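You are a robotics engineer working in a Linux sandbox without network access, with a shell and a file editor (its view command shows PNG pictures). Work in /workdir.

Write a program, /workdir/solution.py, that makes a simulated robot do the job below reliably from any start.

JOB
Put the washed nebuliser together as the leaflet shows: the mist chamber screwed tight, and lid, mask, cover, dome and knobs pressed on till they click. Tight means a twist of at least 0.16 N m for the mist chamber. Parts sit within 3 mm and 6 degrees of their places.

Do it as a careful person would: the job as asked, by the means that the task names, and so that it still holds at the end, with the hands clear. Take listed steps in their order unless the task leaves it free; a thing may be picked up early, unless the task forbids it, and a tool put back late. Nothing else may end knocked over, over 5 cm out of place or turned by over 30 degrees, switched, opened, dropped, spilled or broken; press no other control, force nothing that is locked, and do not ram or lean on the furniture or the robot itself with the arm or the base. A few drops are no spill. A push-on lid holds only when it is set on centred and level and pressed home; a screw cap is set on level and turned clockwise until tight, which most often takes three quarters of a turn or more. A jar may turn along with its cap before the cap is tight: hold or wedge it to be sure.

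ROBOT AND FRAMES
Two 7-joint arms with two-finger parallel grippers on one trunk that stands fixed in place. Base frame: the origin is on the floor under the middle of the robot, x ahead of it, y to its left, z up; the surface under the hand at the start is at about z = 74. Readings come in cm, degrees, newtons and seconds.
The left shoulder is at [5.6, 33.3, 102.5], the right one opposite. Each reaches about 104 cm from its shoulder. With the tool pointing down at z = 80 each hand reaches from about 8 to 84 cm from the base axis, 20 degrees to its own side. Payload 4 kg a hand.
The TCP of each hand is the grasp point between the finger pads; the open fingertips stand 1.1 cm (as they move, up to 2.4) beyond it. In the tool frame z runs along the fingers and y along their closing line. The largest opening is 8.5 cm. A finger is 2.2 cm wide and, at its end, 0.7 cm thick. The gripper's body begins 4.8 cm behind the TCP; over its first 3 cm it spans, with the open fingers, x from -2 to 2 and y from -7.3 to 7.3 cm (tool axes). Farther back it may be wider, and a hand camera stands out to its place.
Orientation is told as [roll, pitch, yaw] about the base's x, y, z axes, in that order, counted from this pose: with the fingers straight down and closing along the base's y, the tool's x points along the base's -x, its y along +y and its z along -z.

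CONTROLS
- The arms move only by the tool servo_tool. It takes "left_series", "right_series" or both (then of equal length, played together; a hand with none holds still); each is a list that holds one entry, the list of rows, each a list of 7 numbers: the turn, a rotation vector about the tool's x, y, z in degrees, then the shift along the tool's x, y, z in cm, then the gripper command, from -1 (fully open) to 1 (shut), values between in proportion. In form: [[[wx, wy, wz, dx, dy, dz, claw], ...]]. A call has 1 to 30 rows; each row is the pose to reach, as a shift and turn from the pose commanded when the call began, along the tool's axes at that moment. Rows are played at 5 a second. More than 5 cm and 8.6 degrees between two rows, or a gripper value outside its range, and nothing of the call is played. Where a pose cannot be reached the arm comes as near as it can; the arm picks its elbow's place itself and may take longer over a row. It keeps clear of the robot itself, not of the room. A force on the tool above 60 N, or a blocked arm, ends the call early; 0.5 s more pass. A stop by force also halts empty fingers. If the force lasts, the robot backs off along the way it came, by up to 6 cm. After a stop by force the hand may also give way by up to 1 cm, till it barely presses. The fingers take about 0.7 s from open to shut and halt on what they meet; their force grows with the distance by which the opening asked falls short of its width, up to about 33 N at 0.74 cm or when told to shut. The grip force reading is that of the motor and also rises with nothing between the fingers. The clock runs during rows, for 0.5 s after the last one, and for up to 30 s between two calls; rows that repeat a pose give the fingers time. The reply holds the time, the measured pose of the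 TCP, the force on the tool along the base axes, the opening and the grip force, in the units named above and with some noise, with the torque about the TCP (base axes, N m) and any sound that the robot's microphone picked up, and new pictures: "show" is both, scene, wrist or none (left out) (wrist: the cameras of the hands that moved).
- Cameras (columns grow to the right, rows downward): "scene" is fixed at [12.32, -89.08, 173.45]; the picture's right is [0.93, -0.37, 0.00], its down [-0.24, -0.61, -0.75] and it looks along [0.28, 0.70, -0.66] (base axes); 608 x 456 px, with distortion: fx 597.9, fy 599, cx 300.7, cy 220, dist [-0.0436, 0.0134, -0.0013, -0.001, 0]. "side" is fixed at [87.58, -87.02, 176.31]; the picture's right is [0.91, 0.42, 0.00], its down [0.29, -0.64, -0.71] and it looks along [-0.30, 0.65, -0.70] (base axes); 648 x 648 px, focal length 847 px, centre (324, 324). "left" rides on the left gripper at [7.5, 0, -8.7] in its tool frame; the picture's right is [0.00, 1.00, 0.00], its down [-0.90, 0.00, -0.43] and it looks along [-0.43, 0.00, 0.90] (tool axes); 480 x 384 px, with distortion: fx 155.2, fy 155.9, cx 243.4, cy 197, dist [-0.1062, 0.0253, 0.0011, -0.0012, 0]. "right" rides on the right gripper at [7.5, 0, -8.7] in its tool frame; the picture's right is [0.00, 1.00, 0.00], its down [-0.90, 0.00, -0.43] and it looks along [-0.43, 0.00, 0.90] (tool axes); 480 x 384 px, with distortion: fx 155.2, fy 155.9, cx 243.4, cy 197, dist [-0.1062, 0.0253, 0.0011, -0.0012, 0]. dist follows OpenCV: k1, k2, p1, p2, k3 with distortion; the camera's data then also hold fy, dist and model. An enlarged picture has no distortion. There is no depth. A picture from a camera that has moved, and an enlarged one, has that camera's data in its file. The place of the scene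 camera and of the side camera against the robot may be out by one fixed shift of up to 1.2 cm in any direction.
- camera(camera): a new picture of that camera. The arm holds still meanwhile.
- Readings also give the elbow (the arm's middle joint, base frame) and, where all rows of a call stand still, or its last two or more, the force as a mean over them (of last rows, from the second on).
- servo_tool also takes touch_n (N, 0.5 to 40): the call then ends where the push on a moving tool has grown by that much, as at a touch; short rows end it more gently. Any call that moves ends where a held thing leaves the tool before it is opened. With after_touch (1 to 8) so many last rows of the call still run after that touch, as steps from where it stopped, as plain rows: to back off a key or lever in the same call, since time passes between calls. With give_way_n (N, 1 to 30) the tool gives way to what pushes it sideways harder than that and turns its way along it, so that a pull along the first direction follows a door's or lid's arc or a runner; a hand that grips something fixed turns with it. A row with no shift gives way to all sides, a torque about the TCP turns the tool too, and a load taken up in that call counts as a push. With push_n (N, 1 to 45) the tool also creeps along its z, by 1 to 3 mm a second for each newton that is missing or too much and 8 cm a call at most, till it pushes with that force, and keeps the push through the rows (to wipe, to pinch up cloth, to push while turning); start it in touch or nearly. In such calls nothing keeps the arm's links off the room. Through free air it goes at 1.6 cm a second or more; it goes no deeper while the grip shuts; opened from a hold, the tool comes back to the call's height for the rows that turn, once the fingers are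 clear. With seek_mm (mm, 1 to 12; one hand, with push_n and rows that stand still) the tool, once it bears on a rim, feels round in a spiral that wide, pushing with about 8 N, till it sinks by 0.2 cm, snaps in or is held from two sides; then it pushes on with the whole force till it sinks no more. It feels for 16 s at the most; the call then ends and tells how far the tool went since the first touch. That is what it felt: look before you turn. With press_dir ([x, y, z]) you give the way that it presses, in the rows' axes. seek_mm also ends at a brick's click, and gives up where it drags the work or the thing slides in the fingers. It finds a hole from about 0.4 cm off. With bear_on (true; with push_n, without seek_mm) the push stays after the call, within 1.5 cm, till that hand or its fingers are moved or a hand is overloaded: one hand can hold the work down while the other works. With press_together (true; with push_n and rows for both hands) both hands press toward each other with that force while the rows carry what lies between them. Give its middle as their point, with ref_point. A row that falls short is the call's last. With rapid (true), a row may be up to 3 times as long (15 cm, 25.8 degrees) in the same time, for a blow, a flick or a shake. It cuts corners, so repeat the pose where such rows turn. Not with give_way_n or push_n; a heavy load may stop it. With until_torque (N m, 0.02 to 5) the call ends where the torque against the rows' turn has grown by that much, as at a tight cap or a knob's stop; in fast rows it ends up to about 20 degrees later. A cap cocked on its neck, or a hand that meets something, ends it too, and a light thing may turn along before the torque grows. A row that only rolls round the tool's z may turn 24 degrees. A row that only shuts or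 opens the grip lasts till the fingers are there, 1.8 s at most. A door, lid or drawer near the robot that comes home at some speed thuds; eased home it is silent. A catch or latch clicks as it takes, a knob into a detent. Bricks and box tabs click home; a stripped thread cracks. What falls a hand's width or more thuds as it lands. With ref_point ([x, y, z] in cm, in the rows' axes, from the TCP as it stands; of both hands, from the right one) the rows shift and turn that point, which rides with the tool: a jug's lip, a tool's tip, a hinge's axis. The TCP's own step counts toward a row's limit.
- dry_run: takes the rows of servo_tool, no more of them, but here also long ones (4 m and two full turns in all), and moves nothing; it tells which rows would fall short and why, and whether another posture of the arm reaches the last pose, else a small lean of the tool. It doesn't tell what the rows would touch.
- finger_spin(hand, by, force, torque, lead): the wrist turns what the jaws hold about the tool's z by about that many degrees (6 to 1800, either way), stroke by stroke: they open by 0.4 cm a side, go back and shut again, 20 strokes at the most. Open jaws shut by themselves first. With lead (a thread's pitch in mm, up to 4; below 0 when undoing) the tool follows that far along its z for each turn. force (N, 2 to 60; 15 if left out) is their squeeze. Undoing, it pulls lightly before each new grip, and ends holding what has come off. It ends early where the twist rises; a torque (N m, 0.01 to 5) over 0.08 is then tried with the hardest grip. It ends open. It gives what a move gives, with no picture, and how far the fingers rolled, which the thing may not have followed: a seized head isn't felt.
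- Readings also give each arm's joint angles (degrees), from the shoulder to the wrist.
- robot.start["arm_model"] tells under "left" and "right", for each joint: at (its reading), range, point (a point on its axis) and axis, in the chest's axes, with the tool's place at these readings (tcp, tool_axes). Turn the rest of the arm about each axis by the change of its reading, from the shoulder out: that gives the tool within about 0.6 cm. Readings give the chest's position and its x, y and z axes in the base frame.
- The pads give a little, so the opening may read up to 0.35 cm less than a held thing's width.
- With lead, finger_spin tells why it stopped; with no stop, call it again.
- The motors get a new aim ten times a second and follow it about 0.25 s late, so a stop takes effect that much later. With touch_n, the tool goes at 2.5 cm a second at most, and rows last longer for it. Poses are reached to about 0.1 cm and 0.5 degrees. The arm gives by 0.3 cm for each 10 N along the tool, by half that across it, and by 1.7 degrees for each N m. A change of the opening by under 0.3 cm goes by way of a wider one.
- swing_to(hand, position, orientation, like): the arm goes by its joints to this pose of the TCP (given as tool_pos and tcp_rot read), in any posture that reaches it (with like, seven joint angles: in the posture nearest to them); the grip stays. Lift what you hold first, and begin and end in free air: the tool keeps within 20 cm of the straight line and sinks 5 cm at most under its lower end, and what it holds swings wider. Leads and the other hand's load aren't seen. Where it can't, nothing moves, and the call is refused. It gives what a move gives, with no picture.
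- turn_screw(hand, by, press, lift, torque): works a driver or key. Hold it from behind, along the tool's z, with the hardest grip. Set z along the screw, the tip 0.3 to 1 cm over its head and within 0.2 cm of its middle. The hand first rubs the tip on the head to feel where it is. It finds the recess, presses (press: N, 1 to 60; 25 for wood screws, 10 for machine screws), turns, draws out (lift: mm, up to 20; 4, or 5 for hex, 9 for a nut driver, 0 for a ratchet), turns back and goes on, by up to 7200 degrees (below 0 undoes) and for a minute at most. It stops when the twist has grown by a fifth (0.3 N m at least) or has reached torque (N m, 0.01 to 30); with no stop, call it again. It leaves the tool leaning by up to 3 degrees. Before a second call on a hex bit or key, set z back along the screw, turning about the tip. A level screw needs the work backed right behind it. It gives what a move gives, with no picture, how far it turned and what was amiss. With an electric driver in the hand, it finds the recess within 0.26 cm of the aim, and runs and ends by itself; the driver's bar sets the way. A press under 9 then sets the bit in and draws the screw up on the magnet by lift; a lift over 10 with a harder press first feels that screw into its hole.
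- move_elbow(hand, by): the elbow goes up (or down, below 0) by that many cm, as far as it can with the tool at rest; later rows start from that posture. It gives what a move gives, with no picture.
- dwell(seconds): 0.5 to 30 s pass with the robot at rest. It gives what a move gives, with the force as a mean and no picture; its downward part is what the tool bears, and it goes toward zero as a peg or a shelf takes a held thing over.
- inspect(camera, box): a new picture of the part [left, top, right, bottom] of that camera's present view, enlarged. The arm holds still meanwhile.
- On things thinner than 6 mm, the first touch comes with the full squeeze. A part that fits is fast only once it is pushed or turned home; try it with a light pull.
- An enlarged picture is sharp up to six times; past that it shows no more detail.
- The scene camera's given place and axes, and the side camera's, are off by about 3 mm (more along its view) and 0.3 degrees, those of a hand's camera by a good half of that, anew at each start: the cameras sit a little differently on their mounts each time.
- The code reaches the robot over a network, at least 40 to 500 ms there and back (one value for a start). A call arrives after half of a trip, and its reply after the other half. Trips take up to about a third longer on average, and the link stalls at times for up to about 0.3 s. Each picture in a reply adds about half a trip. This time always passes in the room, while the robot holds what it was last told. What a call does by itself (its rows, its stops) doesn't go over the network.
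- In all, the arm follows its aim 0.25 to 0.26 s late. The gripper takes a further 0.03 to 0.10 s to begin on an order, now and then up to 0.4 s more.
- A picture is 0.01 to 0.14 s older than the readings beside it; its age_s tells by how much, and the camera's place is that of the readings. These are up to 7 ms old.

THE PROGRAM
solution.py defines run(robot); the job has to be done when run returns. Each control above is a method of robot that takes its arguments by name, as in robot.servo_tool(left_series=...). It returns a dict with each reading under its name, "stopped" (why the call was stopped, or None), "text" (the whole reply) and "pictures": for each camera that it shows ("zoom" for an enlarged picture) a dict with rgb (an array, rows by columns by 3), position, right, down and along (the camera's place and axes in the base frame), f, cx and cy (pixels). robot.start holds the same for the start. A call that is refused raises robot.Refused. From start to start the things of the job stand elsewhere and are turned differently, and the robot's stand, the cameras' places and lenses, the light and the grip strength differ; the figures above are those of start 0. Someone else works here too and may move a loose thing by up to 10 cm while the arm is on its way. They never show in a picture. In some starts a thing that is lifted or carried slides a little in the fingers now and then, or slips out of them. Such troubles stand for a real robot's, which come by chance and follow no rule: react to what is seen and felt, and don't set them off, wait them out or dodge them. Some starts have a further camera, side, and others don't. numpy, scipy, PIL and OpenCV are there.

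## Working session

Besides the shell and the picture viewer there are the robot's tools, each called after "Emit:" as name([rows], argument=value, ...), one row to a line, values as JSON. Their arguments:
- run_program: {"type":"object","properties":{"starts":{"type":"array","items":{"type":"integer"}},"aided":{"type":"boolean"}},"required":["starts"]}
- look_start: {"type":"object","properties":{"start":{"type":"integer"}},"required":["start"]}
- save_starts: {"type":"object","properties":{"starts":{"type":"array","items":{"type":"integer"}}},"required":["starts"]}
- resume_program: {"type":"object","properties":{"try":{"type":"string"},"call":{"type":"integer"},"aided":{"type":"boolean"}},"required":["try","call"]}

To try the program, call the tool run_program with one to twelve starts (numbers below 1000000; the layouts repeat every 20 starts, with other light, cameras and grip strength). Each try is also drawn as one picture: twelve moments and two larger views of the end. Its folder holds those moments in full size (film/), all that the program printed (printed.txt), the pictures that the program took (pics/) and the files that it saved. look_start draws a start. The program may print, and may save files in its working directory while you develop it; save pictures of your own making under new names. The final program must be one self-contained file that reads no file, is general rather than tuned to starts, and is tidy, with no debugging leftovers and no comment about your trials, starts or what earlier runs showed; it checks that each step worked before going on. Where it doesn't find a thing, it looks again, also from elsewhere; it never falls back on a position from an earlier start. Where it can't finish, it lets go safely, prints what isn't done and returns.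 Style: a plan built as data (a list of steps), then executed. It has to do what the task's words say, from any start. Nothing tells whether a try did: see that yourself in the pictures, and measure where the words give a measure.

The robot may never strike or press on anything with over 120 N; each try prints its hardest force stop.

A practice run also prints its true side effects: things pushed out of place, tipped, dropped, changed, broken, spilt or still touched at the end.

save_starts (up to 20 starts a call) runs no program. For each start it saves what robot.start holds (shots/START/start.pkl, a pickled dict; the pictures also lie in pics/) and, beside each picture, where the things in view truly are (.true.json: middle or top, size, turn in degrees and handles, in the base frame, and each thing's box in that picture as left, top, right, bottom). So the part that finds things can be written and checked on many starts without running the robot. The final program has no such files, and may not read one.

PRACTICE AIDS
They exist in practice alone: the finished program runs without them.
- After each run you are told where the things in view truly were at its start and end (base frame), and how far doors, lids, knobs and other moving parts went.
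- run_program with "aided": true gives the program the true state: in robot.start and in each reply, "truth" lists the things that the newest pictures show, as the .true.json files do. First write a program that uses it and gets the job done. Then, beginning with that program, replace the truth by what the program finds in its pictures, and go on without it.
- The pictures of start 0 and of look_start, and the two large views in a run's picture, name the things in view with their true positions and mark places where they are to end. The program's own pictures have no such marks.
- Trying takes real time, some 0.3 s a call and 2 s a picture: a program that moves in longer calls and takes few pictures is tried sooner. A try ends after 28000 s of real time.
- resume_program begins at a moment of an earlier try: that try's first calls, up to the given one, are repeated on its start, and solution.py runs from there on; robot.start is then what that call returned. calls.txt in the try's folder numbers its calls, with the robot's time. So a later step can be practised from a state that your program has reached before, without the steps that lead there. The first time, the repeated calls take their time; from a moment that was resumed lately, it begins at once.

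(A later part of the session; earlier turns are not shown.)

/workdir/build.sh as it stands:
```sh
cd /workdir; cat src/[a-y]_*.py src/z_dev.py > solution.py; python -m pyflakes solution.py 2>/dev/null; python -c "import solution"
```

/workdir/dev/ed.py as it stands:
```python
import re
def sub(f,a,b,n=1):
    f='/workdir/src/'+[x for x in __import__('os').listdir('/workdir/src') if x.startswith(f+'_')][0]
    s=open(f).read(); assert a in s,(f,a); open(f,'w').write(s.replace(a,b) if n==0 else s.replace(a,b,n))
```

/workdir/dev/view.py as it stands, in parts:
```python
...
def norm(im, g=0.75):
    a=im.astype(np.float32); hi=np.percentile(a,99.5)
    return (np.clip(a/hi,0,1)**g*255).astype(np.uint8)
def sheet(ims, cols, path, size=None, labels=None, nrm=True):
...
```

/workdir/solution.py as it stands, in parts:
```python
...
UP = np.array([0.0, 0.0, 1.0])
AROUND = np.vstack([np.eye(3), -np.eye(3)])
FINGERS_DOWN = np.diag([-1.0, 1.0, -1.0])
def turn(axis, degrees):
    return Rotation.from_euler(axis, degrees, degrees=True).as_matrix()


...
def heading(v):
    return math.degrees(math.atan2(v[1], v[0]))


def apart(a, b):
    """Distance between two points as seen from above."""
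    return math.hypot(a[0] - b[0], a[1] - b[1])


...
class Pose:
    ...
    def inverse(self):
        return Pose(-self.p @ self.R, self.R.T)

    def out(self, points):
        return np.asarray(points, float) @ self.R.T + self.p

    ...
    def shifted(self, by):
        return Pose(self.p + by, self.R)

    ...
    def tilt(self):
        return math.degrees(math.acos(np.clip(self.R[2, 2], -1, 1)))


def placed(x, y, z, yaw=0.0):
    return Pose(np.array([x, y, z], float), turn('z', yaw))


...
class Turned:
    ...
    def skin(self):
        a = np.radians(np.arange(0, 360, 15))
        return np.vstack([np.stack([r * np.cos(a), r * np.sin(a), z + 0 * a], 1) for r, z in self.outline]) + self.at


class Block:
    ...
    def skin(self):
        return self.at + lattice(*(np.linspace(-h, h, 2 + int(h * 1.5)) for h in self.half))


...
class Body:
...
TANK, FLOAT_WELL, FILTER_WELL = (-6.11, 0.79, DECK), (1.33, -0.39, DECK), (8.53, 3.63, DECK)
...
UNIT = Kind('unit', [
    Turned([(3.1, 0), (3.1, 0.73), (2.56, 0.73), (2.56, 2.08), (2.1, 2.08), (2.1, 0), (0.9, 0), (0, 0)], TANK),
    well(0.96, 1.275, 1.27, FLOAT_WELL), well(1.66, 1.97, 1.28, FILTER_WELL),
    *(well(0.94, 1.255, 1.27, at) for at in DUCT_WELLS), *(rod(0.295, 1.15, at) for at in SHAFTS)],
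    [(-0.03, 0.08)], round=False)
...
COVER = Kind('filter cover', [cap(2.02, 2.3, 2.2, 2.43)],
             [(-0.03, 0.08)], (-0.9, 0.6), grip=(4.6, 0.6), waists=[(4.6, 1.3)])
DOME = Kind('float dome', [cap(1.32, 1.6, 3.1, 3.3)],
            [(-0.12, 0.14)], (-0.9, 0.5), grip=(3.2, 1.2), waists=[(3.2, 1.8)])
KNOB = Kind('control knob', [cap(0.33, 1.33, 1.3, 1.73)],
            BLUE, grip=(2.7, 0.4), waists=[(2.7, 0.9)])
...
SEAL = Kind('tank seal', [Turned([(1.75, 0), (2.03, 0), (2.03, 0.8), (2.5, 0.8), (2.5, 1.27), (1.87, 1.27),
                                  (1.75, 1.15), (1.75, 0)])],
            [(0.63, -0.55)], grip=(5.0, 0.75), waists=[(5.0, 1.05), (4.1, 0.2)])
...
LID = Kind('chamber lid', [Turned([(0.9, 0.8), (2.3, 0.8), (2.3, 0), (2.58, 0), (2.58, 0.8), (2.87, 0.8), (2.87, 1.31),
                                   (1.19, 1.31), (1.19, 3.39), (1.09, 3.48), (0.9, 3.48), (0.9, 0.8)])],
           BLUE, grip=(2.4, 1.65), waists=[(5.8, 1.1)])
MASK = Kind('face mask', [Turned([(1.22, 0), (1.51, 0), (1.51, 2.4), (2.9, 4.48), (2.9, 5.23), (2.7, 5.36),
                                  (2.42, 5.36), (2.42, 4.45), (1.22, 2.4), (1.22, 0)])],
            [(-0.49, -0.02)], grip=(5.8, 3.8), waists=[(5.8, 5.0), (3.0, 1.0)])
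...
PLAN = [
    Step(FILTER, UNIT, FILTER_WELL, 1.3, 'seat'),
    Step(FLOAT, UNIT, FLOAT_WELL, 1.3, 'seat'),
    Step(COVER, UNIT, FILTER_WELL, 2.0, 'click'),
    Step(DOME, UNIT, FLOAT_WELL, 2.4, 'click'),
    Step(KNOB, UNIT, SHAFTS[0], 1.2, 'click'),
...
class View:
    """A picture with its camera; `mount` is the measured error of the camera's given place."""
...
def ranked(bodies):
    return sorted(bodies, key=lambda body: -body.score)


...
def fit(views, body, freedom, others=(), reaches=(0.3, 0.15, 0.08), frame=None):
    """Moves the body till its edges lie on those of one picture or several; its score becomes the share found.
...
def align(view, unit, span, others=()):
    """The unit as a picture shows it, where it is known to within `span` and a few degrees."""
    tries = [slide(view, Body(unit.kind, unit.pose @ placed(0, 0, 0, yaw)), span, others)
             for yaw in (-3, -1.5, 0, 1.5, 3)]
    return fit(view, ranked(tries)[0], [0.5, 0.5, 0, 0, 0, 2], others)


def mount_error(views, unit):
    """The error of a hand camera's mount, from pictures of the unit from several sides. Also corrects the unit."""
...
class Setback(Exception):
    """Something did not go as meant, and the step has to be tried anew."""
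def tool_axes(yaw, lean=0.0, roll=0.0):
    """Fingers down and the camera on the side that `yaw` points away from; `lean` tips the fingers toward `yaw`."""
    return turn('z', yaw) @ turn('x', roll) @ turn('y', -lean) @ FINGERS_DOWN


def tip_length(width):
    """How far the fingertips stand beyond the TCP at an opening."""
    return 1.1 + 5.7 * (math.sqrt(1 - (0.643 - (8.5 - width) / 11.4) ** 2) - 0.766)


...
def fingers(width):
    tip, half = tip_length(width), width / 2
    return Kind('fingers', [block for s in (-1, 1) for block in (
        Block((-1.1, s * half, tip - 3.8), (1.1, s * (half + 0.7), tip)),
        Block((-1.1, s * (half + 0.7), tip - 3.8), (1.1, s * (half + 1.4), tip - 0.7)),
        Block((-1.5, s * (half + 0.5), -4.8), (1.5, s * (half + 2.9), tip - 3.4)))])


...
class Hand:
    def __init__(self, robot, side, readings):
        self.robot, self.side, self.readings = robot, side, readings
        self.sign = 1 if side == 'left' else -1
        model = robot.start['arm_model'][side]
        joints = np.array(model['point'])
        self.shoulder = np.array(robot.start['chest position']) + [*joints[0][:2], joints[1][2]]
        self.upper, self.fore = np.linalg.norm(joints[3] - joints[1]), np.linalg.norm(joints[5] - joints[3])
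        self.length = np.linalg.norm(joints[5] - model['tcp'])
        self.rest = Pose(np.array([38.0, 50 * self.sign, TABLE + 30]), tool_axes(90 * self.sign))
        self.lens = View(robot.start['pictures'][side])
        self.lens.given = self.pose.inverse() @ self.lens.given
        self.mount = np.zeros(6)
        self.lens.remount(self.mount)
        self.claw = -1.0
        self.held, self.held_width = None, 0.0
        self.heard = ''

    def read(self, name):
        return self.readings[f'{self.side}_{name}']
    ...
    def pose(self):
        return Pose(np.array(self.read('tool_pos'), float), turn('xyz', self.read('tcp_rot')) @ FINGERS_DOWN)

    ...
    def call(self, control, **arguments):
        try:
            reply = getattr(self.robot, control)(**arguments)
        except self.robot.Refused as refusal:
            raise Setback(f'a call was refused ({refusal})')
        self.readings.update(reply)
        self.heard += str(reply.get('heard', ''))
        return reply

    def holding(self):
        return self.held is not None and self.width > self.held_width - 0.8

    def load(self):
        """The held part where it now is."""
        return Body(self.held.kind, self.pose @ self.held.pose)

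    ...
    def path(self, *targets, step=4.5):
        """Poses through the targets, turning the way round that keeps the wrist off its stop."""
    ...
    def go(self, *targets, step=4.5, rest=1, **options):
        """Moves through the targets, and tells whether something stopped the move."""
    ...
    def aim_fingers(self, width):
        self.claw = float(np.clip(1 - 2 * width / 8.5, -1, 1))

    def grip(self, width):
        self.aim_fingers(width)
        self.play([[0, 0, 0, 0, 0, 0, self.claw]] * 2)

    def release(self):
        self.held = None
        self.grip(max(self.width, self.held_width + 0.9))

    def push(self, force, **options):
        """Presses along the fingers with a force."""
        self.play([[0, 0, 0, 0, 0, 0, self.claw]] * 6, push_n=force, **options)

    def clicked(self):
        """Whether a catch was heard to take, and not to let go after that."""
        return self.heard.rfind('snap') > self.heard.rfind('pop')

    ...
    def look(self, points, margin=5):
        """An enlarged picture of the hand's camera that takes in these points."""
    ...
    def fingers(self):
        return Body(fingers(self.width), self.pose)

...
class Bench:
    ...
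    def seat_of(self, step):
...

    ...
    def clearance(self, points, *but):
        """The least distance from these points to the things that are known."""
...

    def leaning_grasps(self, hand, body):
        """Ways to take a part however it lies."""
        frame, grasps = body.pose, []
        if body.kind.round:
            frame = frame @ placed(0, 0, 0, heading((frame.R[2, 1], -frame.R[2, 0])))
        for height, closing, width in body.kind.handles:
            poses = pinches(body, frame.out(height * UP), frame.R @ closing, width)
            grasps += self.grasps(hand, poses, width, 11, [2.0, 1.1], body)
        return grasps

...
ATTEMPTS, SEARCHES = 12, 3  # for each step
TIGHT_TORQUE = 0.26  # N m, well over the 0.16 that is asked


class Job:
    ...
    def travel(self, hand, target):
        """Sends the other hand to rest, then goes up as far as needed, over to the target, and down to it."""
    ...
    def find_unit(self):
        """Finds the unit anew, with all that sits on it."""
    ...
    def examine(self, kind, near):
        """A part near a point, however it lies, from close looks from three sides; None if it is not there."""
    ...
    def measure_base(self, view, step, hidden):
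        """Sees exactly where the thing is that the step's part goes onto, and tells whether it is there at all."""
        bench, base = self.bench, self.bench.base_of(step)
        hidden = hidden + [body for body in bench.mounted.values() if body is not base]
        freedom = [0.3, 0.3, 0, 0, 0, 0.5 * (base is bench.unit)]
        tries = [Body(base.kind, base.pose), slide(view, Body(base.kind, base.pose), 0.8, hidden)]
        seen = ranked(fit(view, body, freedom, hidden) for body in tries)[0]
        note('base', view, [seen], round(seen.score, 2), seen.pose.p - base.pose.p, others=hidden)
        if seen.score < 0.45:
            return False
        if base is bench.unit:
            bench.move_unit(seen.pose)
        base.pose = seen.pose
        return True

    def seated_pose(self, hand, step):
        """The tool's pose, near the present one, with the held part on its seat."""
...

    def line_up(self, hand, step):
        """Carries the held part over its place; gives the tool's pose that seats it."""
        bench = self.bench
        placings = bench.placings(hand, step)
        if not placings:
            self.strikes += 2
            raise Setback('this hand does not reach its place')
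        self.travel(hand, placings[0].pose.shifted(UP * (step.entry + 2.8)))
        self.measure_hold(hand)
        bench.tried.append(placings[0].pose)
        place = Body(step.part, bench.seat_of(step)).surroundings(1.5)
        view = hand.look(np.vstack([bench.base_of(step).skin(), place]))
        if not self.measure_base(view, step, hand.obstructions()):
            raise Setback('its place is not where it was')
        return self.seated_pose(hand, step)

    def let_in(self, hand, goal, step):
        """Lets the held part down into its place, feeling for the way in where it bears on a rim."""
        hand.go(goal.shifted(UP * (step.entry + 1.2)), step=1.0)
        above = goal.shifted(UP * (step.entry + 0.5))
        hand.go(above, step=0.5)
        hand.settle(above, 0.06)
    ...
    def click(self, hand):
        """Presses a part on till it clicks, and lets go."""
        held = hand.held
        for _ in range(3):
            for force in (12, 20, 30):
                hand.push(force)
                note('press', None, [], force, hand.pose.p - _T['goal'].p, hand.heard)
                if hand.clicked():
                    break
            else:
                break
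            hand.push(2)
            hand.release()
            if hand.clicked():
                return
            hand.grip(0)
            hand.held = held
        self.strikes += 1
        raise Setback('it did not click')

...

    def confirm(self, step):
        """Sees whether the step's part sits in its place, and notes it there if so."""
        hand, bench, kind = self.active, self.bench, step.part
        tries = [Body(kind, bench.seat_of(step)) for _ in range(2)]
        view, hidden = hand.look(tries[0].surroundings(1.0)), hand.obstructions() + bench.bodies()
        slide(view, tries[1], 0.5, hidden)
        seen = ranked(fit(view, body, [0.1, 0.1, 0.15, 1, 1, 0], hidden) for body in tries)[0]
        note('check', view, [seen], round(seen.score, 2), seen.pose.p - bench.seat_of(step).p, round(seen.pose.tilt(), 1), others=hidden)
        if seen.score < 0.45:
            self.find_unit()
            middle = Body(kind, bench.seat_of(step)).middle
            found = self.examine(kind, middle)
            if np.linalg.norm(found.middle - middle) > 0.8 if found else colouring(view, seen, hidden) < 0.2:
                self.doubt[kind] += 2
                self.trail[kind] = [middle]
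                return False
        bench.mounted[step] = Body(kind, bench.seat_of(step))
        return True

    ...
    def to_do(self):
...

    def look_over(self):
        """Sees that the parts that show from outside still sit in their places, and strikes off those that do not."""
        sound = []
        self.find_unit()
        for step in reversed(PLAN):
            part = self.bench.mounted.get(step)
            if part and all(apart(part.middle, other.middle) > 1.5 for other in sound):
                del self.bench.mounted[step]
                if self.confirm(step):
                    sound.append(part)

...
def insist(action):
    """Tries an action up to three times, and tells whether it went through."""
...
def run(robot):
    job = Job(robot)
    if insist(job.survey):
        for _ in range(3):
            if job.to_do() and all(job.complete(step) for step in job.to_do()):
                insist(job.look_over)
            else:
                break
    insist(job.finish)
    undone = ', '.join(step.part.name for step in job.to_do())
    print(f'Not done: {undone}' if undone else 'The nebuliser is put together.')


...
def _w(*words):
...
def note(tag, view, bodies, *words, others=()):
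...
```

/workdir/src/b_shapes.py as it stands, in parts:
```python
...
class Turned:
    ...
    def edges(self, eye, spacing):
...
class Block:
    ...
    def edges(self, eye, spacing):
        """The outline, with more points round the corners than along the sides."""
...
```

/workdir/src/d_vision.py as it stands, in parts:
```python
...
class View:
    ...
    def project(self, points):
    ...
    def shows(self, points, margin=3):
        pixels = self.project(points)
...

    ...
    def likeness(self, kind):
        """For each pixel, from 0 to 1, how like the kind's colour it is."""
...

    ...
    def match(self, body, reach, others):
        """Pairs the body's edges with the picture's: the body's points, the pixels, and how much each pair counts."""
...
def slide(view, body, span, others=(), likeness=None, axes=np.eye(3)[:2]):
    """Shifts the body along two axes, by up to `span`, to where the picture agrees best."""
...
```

View /workdir/v/a.png

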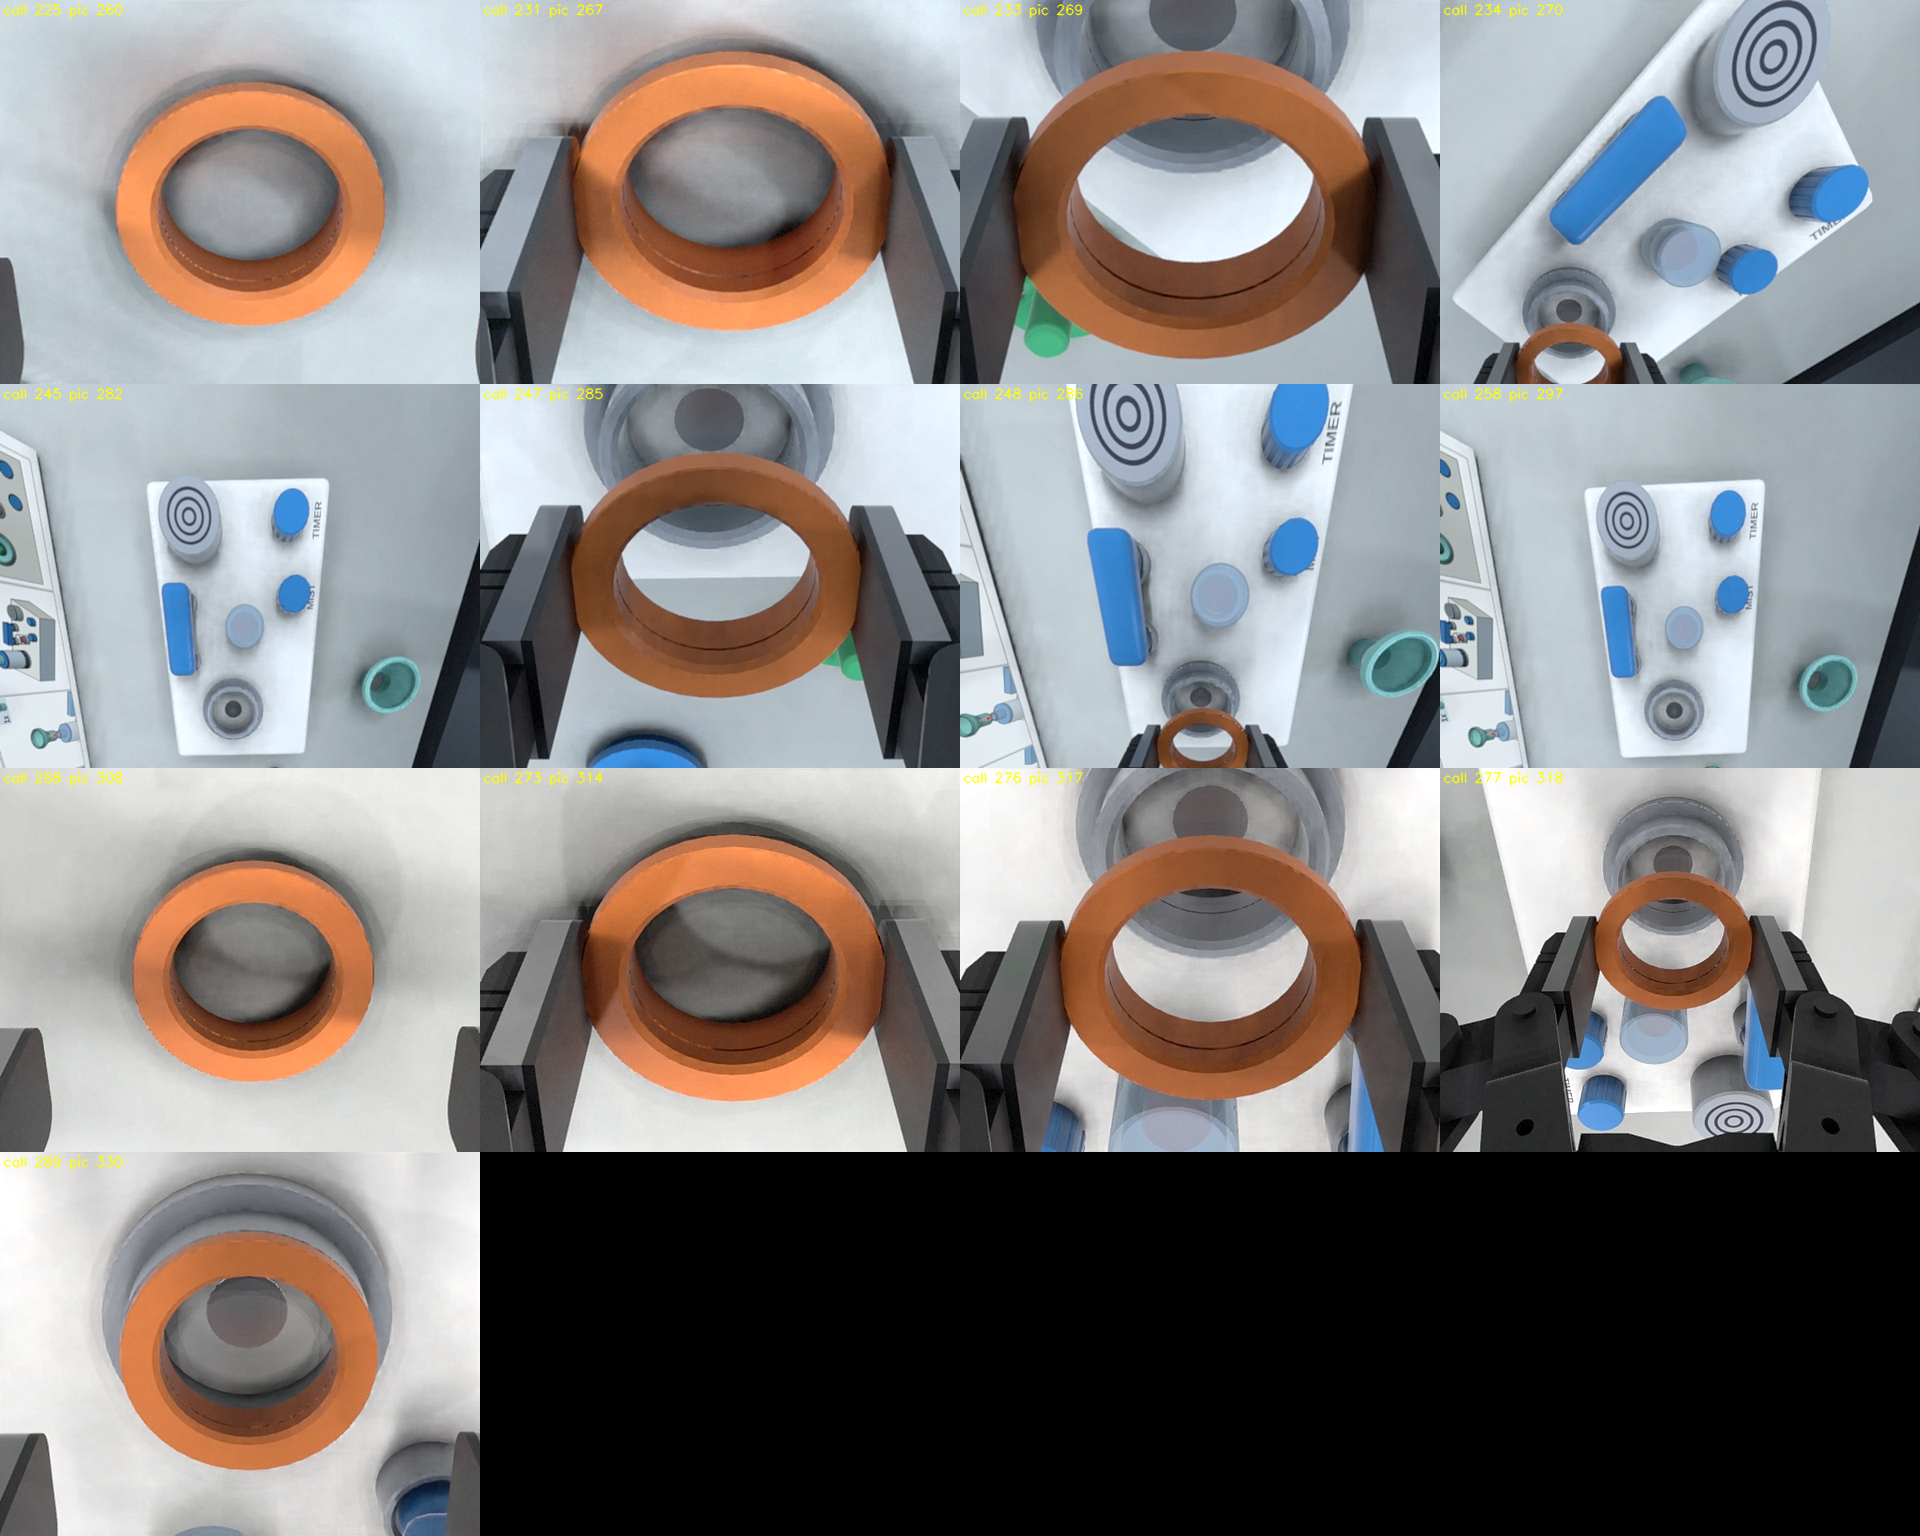

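```bash
cd /workdir; sh build.sh; cat > dev/m61.py <<'E'
import sys,json,glob,pickle; sys.path.insert(0,'/workdir'); sys.path.insert(0,'/workdir/dev')
from solution import *
from PIL import Image
import builtins
print=builtins.print
d='/workdir/runs/022_start61/pics/'
st=pickle.load(open('/workdir/shots/1/start.pkl','rb'))
lens=Pose(np.array(st['left_tool_pos']),turn('xyz',st['left_tcp_rot'])@FINGERS_DOWN).inverse()@View(st['pictures']['left']).given
print(lens.p)
def V(n,m=np.zeros(6)):
    p=json.load(open(d+f'{n:03d}_zoom.json')); p['rgb']=np.array(Image.open(d+f'{n:03d}_zoom.png').convert('RGB')); return View(p,m)
unit=Body(UNIT,placed(43.9,-2.8,74,-90))
m=mount_error([V(n) for n in (34,36,39)],unit); print(m,unit.pose.p)
m2=mount_error([V(n) for n in (43,46,48)],unit); print(m2,unit.pose.p)
ims=[]
for n,mm in ((267,m),(269,m),(285,m),(314,m2),(317,m2)):
    v=V(n,mm); tool=v.given@lens.inverse(); f=Body(fingers(4.9),tool)
    nom=Pose(tool.p-UP*(SEAL.tips+tip_length(5.0)),turn('z',heading(tool.R[:,0])))
    print(n,tool.p,round(heading(-tool.R[:,0])))
    for fr in ([.3,.1,.03,0,0,0],[.03,.1,.3,0,0,0],[.4,.1,.4,3,8,0]):
        b=ranked(fit(v,Body(SEAL,nom.shifted(dz*UP)),fr,[f],(0.4,0.3,.15,.08,.05),Pose(nom.p+UP,tool.R)) for dz in ((0,) if fr[2]<.1 else (-.3,0,.3)))[0]
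        print('   ',round(b.score,2),(b.middle-nom.out(UP*SEAL.height/2))@tool.R,round(b.pose.tilt(),1),b.pose.R[:,2]@tool.R)
for n,mm in ((270,m),(282,m),(286,m),(297,m),(318,m2)):
    v=V(n,mm); tool=v.given@lens.inverse()
    u=align(v,Body(UNIT,unit.pose),1.0); print(n,round(u.score,2),u.pose.p,heading(u.pose.R[:,0]),u.pose.out(TANK),tool.p)
E
OMP_NUM_THREADS=1 python dev/m61.py; grep -E "mount|hold tank" -A1 runs/023_start61/log.txt | grep "^#"
```

```text
[ 7.4  -0.01 -8.66]
[-0.05  0.09 -0.1   0.07  0.1   0.07] [43.77 -2.79 74.  ]
[-0.18  0.05 -0.17 -0.21  0.34  0.1 ] [43.82 -2.69 74.  ]
267 [57.31 10.33 76.84] 30
    0.97 [-0.2  -0.01 -0.02] 0.0 [-0.  0. -1.]
    0.83 [-0.06 -0.03 -0.19] 0.0 [-0.  0. -1.]
    0.97 [-0.17 -0.02 -0.06] 0.3 [-0.    0.01 -1.  ]
269 [44.54  3.21 88.87] 135
    0.29 [-0.01 -0.06 -0.  ] 0.0 [ 0. -0. -1.]
    0.4 [ 0.   -0.02  0.59] 0.0 [ 0. -0. -1.]
    0.42 [-0.05 -0.02  0.69] 2.0 [ 0.04  0.01 -1.  ]
285 [44.13  3.29 88.89] 90
    0.3 [0.05 0.07 0.  ] 0.0 [-0.  0. -1.]
    0.37 [0.01 0.   0.55] 0.0 [-0.  0. -1.]
    0.38 [-0.06 -0.01  0.67] 2.3 [ 0.03  0.02 -1.  ]
314 [ 40.12 -25.08  76.97] -165
    0.95 [-0.07 -0.   -0.01] 0.0 [ 0.  0. -1.]
    0.96 [-0.04 -0.   -0.06] 0.0 [ 0.  0. -1.]
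    0.96 [-0.07 -0.   -0.02] 0.7 [ 0.   -0.01 -1.  ]
317 [43.96  3.63 89.04] -90
    0.96 [-0.07 -0.01 -0.  ] 0.0 [ 0.  0. -1.]
    0.96 [-0.04 -0.01 -0.05] 0.0 [ 0.  0. -1.]
    0.97 [-0.07 -0.   -0.01] 0.6 [ 0.   -0.01 -1.  ]
270 0.46 [43.64 -2.76 74.  ] -90.92255610408259 [44.53  3.33 81.  ] [44.56  3.2  88.9 ]
282 0.5 [43.94 -2.77 74.  ] -86.02820423838743 [44.3   3.39 81.  ] [ 43.71   4.61 101.08]
286 0.35 [43.96 -3.23 74.  ] -86.39878256509905 [44.37  2.92 81.  ] [44.13  3.28 88.89]
297 0.5 [43.56 -2.46 74.  ] -86.29955813698653 [43.95  3.68 81.  ] [ 43.52   4.8  101.17]
318 0.38 [43.7  -1.97 74.  ] -90.84727560334795 [44.58  4.13 81.  ] [43.96  3.64 89.05]
#    mount 3 [-0.07  0.12 -0.09  0.07  0.15  0.12]
#    mount 3 [-0.12  0.09 -0.16 -0.07  0.17  0.06]
#    survey knob 0.81 dome 0.76 guard 0.75 filter 0.74 cover 0.72 lid 0.72 float 0.70 cup 0.70 knob 0.69 seal 0.65 chamber 0.59 mask 0.59 duct 0.51
#[45] hold tank seal (0.95, array([-0.09,  0.06, -0.11]), 0.1) (0.94, array([-0.11,  0.06, -0.07]), 0.2) 
#[46] base 0.78 [-0.1   0.01  0.  ]
```

```bash
cd /workdir; cat >> dev/m61.py <<'E'
from view import *
ims=[]
for n,mm in ((269,m),(285,m)):
    view=V(n,mm); tool=view.given@lens.inverse(); hidden=[Body(fingers(4.9),tool)]
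    part=Body(SEAL,Pose(tool.p-UP*(SEAL.tips+tip_length(5.0))-0.2*tool.R[:,0],turn('z',heading(tool.R[:,1])-90)))
    pads = Pose(tool.out([0, 0, tip_length(4.9) - 0.7]), tool.R)
    level = [fit(view, Body(part.kind, part.pose.shifted(depth * tool.R[:, 2])),
                 [aside, 0.05, down, 0, 0, 0.5], hidden, frame=pads)
             for depth, aside, down in ((0, 0.3, 0.03), (0, 0.03, 0.3), (0.4, 0.03, 0.3), (0.8, 0.03, 0.3))]
    tipped = [slide(view, Body(part.kind, pads @ Pose(np.zeros(3), turn('y', pitch)) @ pads.inverse() @ part.pose),
                    1.4, hidden, view.likeness(part.kind), tool.R.T[::2]) for pitch in range(-32, 33, 8)]
    tipped = [fit(view, body, [0.4, 0.05, 0.4, 0, 5, 0.5], hidden, (0.3, 0.2, 0.12, 0.08), pads)
              for body in ranked(tipped)[:3]]
    for b in level+tipped: print(n,round(b.score,2),(b.middle-part.middle)@tool.R,round(b.pose.tilt(),1))
    for b in (ranked(level)[0],ranked(tipped)[0]):
        im=norm(view.picture['rgb']); P,_=b.edges(view.eye,.05,hidden)
        for u in view.project(P[view.shows(P)]): im[int(u[1]),int(u[0])]=(0,255,0)
        ims.append(im)
sheet(ims,2,'/workdir/v/a.png',nrm=False)
E
OMP_NUM_THREADS=1 python dev/m61.py | tail -14
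```

```text
269 0.35 [-0.14 -0.01  0.  ] 0.0
269 0.34 [-0.02 -0.02  0.01] 0.0
269 0.28 [-0.    0.02  0.66] 0.0
269 0.35 [ 0.02 -0.02  0.82] 0.0
269 0.97 [-0.01 -0.03 -0.68] 3.0
269 0.97 [ 0.   -0.03 -0.7 ] 3.2
269 0.96 [-0.03 -0.03 -0.66] 2.7
285 0.33 [-0.1   0.    0.02] 0.0
285 0.33 [-0.02 -0.   -0.  ] 0.0
285 0.31 [ 0.   -0.01  0.55] 0.0
285 0.34 [0.01 0.   0.79] 0.0
285 0.94 [-0.05 -0.02 -0.65] 2.2
285 0.94 [-0.03 -0.03 -0.66] 2.4
285 0.93 [-0.06 -0.02 -0.62] 1.9
```

View /workdir/v/a.png

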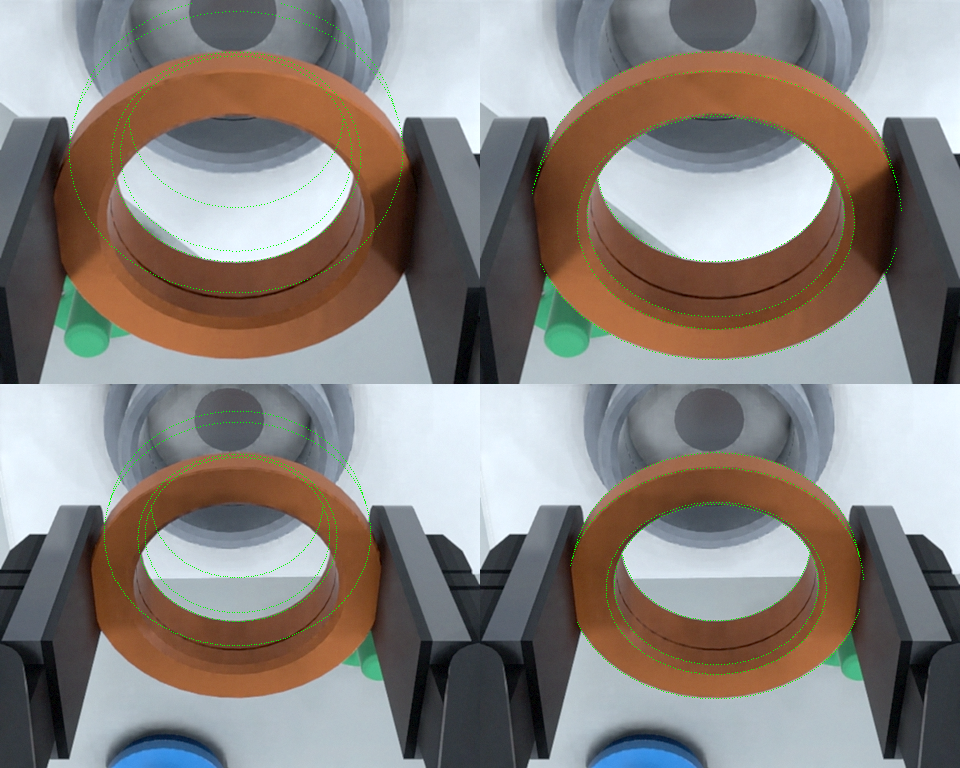

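```bash
cd /workdir; python - <<'E'
import glob,re,collections,numpy as np
C=collections.defaultdict(list);H=collections.defaultdict(list)
for f in sorted(glob.glob('runs/02[0135]*/log.txt')):
    part=None
    for l in open(f):
        m=re.match(r'#\[\d+\] hold (\w+ \w+)',l)
        if m:
            part=m.group(1)
            a=re.findall(r'\(([\d.]+), array\(\[(.*?)\]\), ([\d.]+)\)',l); s,o,t=a['SLID' in l]; H[part].append([float(v) for v in o.split(',')][2])
        m=re.match(r'#\[\d+\] check ([\d.]+) \[(.*?)\] ([\d.]+)',l)
        if m and part:
            o=[float(v) for v in m.group(2).split()]
            C[part].append((float(m.group(1)),np.hypot(*o[:2]),o[2],float(m.group(3)))); part=None
for k,v in C.items():
    v=np.array(v); print(f'{k:14s} n={len(v)} score min {v[:,0].min():.2f} xy max {v[:,1].max():.2f} z {v[:,2].min():.2f}..{v[:,2].max():.2f} tilt {v[:,3].max()}  hold z', np.sort(H[k])[[0,1,2,-3,-2,-1]])
E
```

```text
air filter     n=11 score min 0.68 xy max 0.11 z 0.04..0.17 tilt 1.4  hold z [-0.11 -0.1  -0.07 -0.02 -0.01  0.  ]
water float    n=11 score min 0.80 xy max 0.07 z -0.04..0.05 tilt 0.3  hold z [-0.26 -0.09 -0.07 -0.   -0.    0.02]
filter cover   n=13 score min 0.79 xy max 0.08 z -0.09..0.01 tilt 0.7  hold z [-0.53 -0.28 -0.11  0.04  0.04  0.05]
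float dome     n=13 score min 0.98 xy max 0.04 z -0.04..0.07 tilt 0.5  hold z [-0.07 -0.06 -0.06  0.01  0.01  0.05]
control knob   n=27 score min 0.94 xy max 0.20 z -0.01..0.07 tilt 0.7  hold z [-0.25 -0.11 -0.09  0.02  0.13  0.23]
air duct       n=11 score min 0.89 xy max 0.13 z -0.18..0.02 tilt 0.9  hold z [-1.04 -0.77 -0.02  0.07  0.16  0.21]
tank seal      n=11 score min 0.94 xy max 0.08 z -0.04..0.07 tilt 0.4  hold z [-0.13 -0.11 -0.11 -0.03 -0.02  0.02]
solution cup   n=11 score min 0.87 xy max 0.15 z 0.00..0.14 tilt 0.5  hold z [-0.07 -0.07 -0.04  0.02  0.03  0.1 ]
mist chamber   n=13 score min 0.83 xy max 0.10 z -0.15..-0.01 tilt 0.5  hold z [-0.12 -0.11 -0.09  0.02  0.05  0.16]
splash guard   n=11 score min 0.96 xy max 0.12 z 0.03..0.13 tilt 0.9  hold z [-0.    0.01  0.01  0.1   0.11  0.11]
chamber lid    n=13 score min 0.91 xy max 0.11 z -0.00..0.11 tilt 0.5  hold z [-0.12 -0.08 -0.06  0.    0.01  0.04]
face mask      n=13 score min 0.80 xy max 0.10 z -0.13..-0.01 tilt 0.6  hold z [-0.07 -0.02 -0.01  0.06  0.08  0.09]
```

```bash
cd /workdir; cp -r src old/src_v1; python - <<'E'
exec(open('/workdir/dev/ed.py').read())
sub('e', """        self.heard = ''

    def read""", """        self.heard, self.popped = '', False

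    def read""")
sub('e', """        self.heard += str(reply.get('heard', ''))
""", """        self.heard += str(reply.get('heard', ''))
        self.popped |= 'pop' in str(reply.get('heard', ''))
""")
sub('g', """            raise Setback('its place is not where it was')
        return self.seated_pose(hand, step)
""", """            raise Setback('its place is not where it was')
        goal = self.seated_pose(hand, step)
        tips = goal.shifted(0.3 * UP).out(fingers(hand.width).skin)
        if bench.clearance(tips, *bench.loose, *bench.mounted.values()) < 0:
            self.strikes += 2
            raise Setback('it has slid too far up between the fingers')
        return goal
""")
sub('g', '''        """Presses a part on till it clicks, and lets go."""
        held = hand.held
        for _ in range(3):
            for force in (12, 20, 30):
''', '''        """Presses a part on till it clicks, and lets go. One that does not click is left to right itself."""
        held, first = hand.held, hand.pose
        for _ in range(3):
            for force in (12, 20, 26):
''')
sub('g', """                if hand.clicked():
                    break
            else:
                break
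            hand.push(2)
            hand.release()
            if hand.clicked():
                return
            hand.grip(0)
            hand.held = held
""", """                if hand.clicked():
                    break
            hand.push(2)
            hand.release()
            if hand.clicked():
                return
            hand.go(first.shifted(0.3 * UP), rest=2)
            hand.grip(0)
            hand.held = held
            if not hand.holding():
                break
""")
sub('g', """        if seen.score < 0.45:
            self.find_unit()
""", """        if seen.score < 0.45 or np.linalg.norm(seen.pose.p - bench.seat_of(step).p) > 0.3:
            self.find_unit()
""")
sub('g', "if np.linalg.norm(found.middle - middle) > 0.8 if found", "if np.linalg.norm(found.middle - middle) > 0.5 if found")
sub('g', """    def confirm(self, step):
""", '''    def press_home(self, step):
        """Presses with the fingertips on top of a part that sits in its place."""
        self.measure = None
        grasps = self.bench.pressings(step)
        if not grasps:
            raise Setback(f'no hand can press on the {step.part.name}')
        hand, top = grasps[0].hand, grasps[0].pose
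        hand.aim_fingers(grasps[0].width)
        self.travel(hand, top.shifted(3 * UP))
        hand.heard = ''
        hand.go(top.shifted(-0.5 * UP), step=0.3, rest=0, touch_n=3)
        hand.push(HOME_FORCE)
        note('home', None, [], step.part.name, hand.pose.p - top.p, hand.heard)
        hand.push(2)
        hand.go(top.shifted(4 * UP), step=1.5)
        if 'pop' in hand.heard and not hand.clicked():
            raise Setback(f'the {step.part.name} came loose')

    def confirm(self, step):
'''.replace("        self.measure = None\n", ""))
sub('g', """    def look_over(self):
""", '''    def loosened(self):
        return any(hand.popped for hand in self.hands)

    def press_over(self):
        """If a catch was heard to let go, presses all clicked parts home again; the lid by way of the mask."""
        if self.loosened():
            self.find_unit()
            for step in PLAN:
                if step.fixing == 'click' and all(other.onto is not step.part for other in PLAN):
                    self.press_home(step)
            for hand in self.hands:
                hand.popped = False

    def look_over(self):
''')
sub('g', """                insist(job.look_over)
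""", """                insist(job.press_over)
                insist(job.look_over)
""")
sub('g', """    undone = ', '.join(step.part.name for step in job.to_do())
""", """    undone = ', '.join([step.part.name for step in job.to_do()] + ['a catch that let go'] * job.loosened())
""")
sub('g', """TIGHT_TORQUE = 0.26  # N m, well over the 0.16 that is asked
""", """TIGHT_TORQUE = 0.26  # N m, well over the 0.16 that is asked
HOME_FORCE = 22  # N, more than the stiffest catch takes
""")
sub('f', """    def leaning_grasps(self, hand, body):
""", '''    def pressings(self, step):
        """Ways to set both fingertips on the upper rim of a part that sits in its place, best first."""
        kind, seat = step.part, self.mounted[step].pose
        width = 2 * np.hypot(*kind.skin[kind.skin[:, 2] == kind.height, :2].T).max() - 1.0
        poses = [Pose(seat.p + UP * (kind.height + tip_length(width)), tool_axes(yaw)) for yaw in range(0, 360, 15)]
        under = [body for body in self.mounted.values() if apart(body.pose.p, seat.p) < 1]
        grasps = [grasp for hand in self.hands for grasp in self.grasps(hand, poses, width, 4, [0], self.unit, *under)]
        return sorted(grasps, key=lambda grasp: -grasp.merit)

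    def leaning_grasps(self, hand, body):
''')
E
cat > dev/t9.py <<'E'

# faults: lid left unlatched before the mask; first snap of some parts unheard; examine on seated parts
_once = set()
_click = Job.click
def _tz(hand):
    hand.look(hand.pose.p + 8 * AROUND)
    _w('!! TRUTH', [(a['name'], a['centre'][2]) for a in _T.get('truth') or [] if any(k in a['name'] for k in ('lid', 'mask', 'cover', 'dome', 'knob')) and a['centre'][2] > 80])
def click(self, hand):
    held = hand.held
    if held.kind in (COVER, MASK) and held.kind not in _once and int(self.bench.homes[0][0] * 1000) % 2:
        _once.add(held.kind); _w('!! DEAF'); _T['deaf'] = True; hand.heard = ''
    _click(self, hand); _T['deaf'] = False
    if held.kind in (LID, DOME, KNOB) and held.kind not in _once:
        _once.add(held.kind); _w('!! UNLATCH', held.kind.name)
        hand.grip(0); hand.go(hand.pose.shifted(0.75 * UP), step=0.1); hand.go(hand.pose.shifted(-0.45 * UP), step=0.1, touch_n=1); hand.release(); _tz(hand)
Job.click = click
_c2 = Hand.call
def _deaf(self, control, **a):
    h = self.heard; r = _c2(self, control, **a)
    if _T.get('deaf'): self.heard = h
    return r
Hand.call = _deaf
_rec = Job.recover
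def recover(self, step):
    _T['deaf'] = False; return _rec(self, step)
Job.recover = recover
_confirm = Job.confirm
def confirm(self, step):
    if step not in _once:
        _once.add(step); ok = _confirm(self, step); body = self.bench.mounted.pop(step, None)
        if body:
            f = self.examine(step.part, body.middle); _w('!! EXAM', step.part.name, f and (f.middle - body.middle, round(f.pose.tilt()), round(f.score, 2)))
            self.bench.mounted[step] = body
        return ok
    return _confirm(self, step)
Job.confirm = confirm
_ph = Job.press_home
def press_home(self, step):
    _ph(self, step); _tz(self.active)
Job.press_home = press_home
E
sh build.sh; cat dev/t9.py >> solution.py; python -c "import solution"
```

```text
(no output)
```

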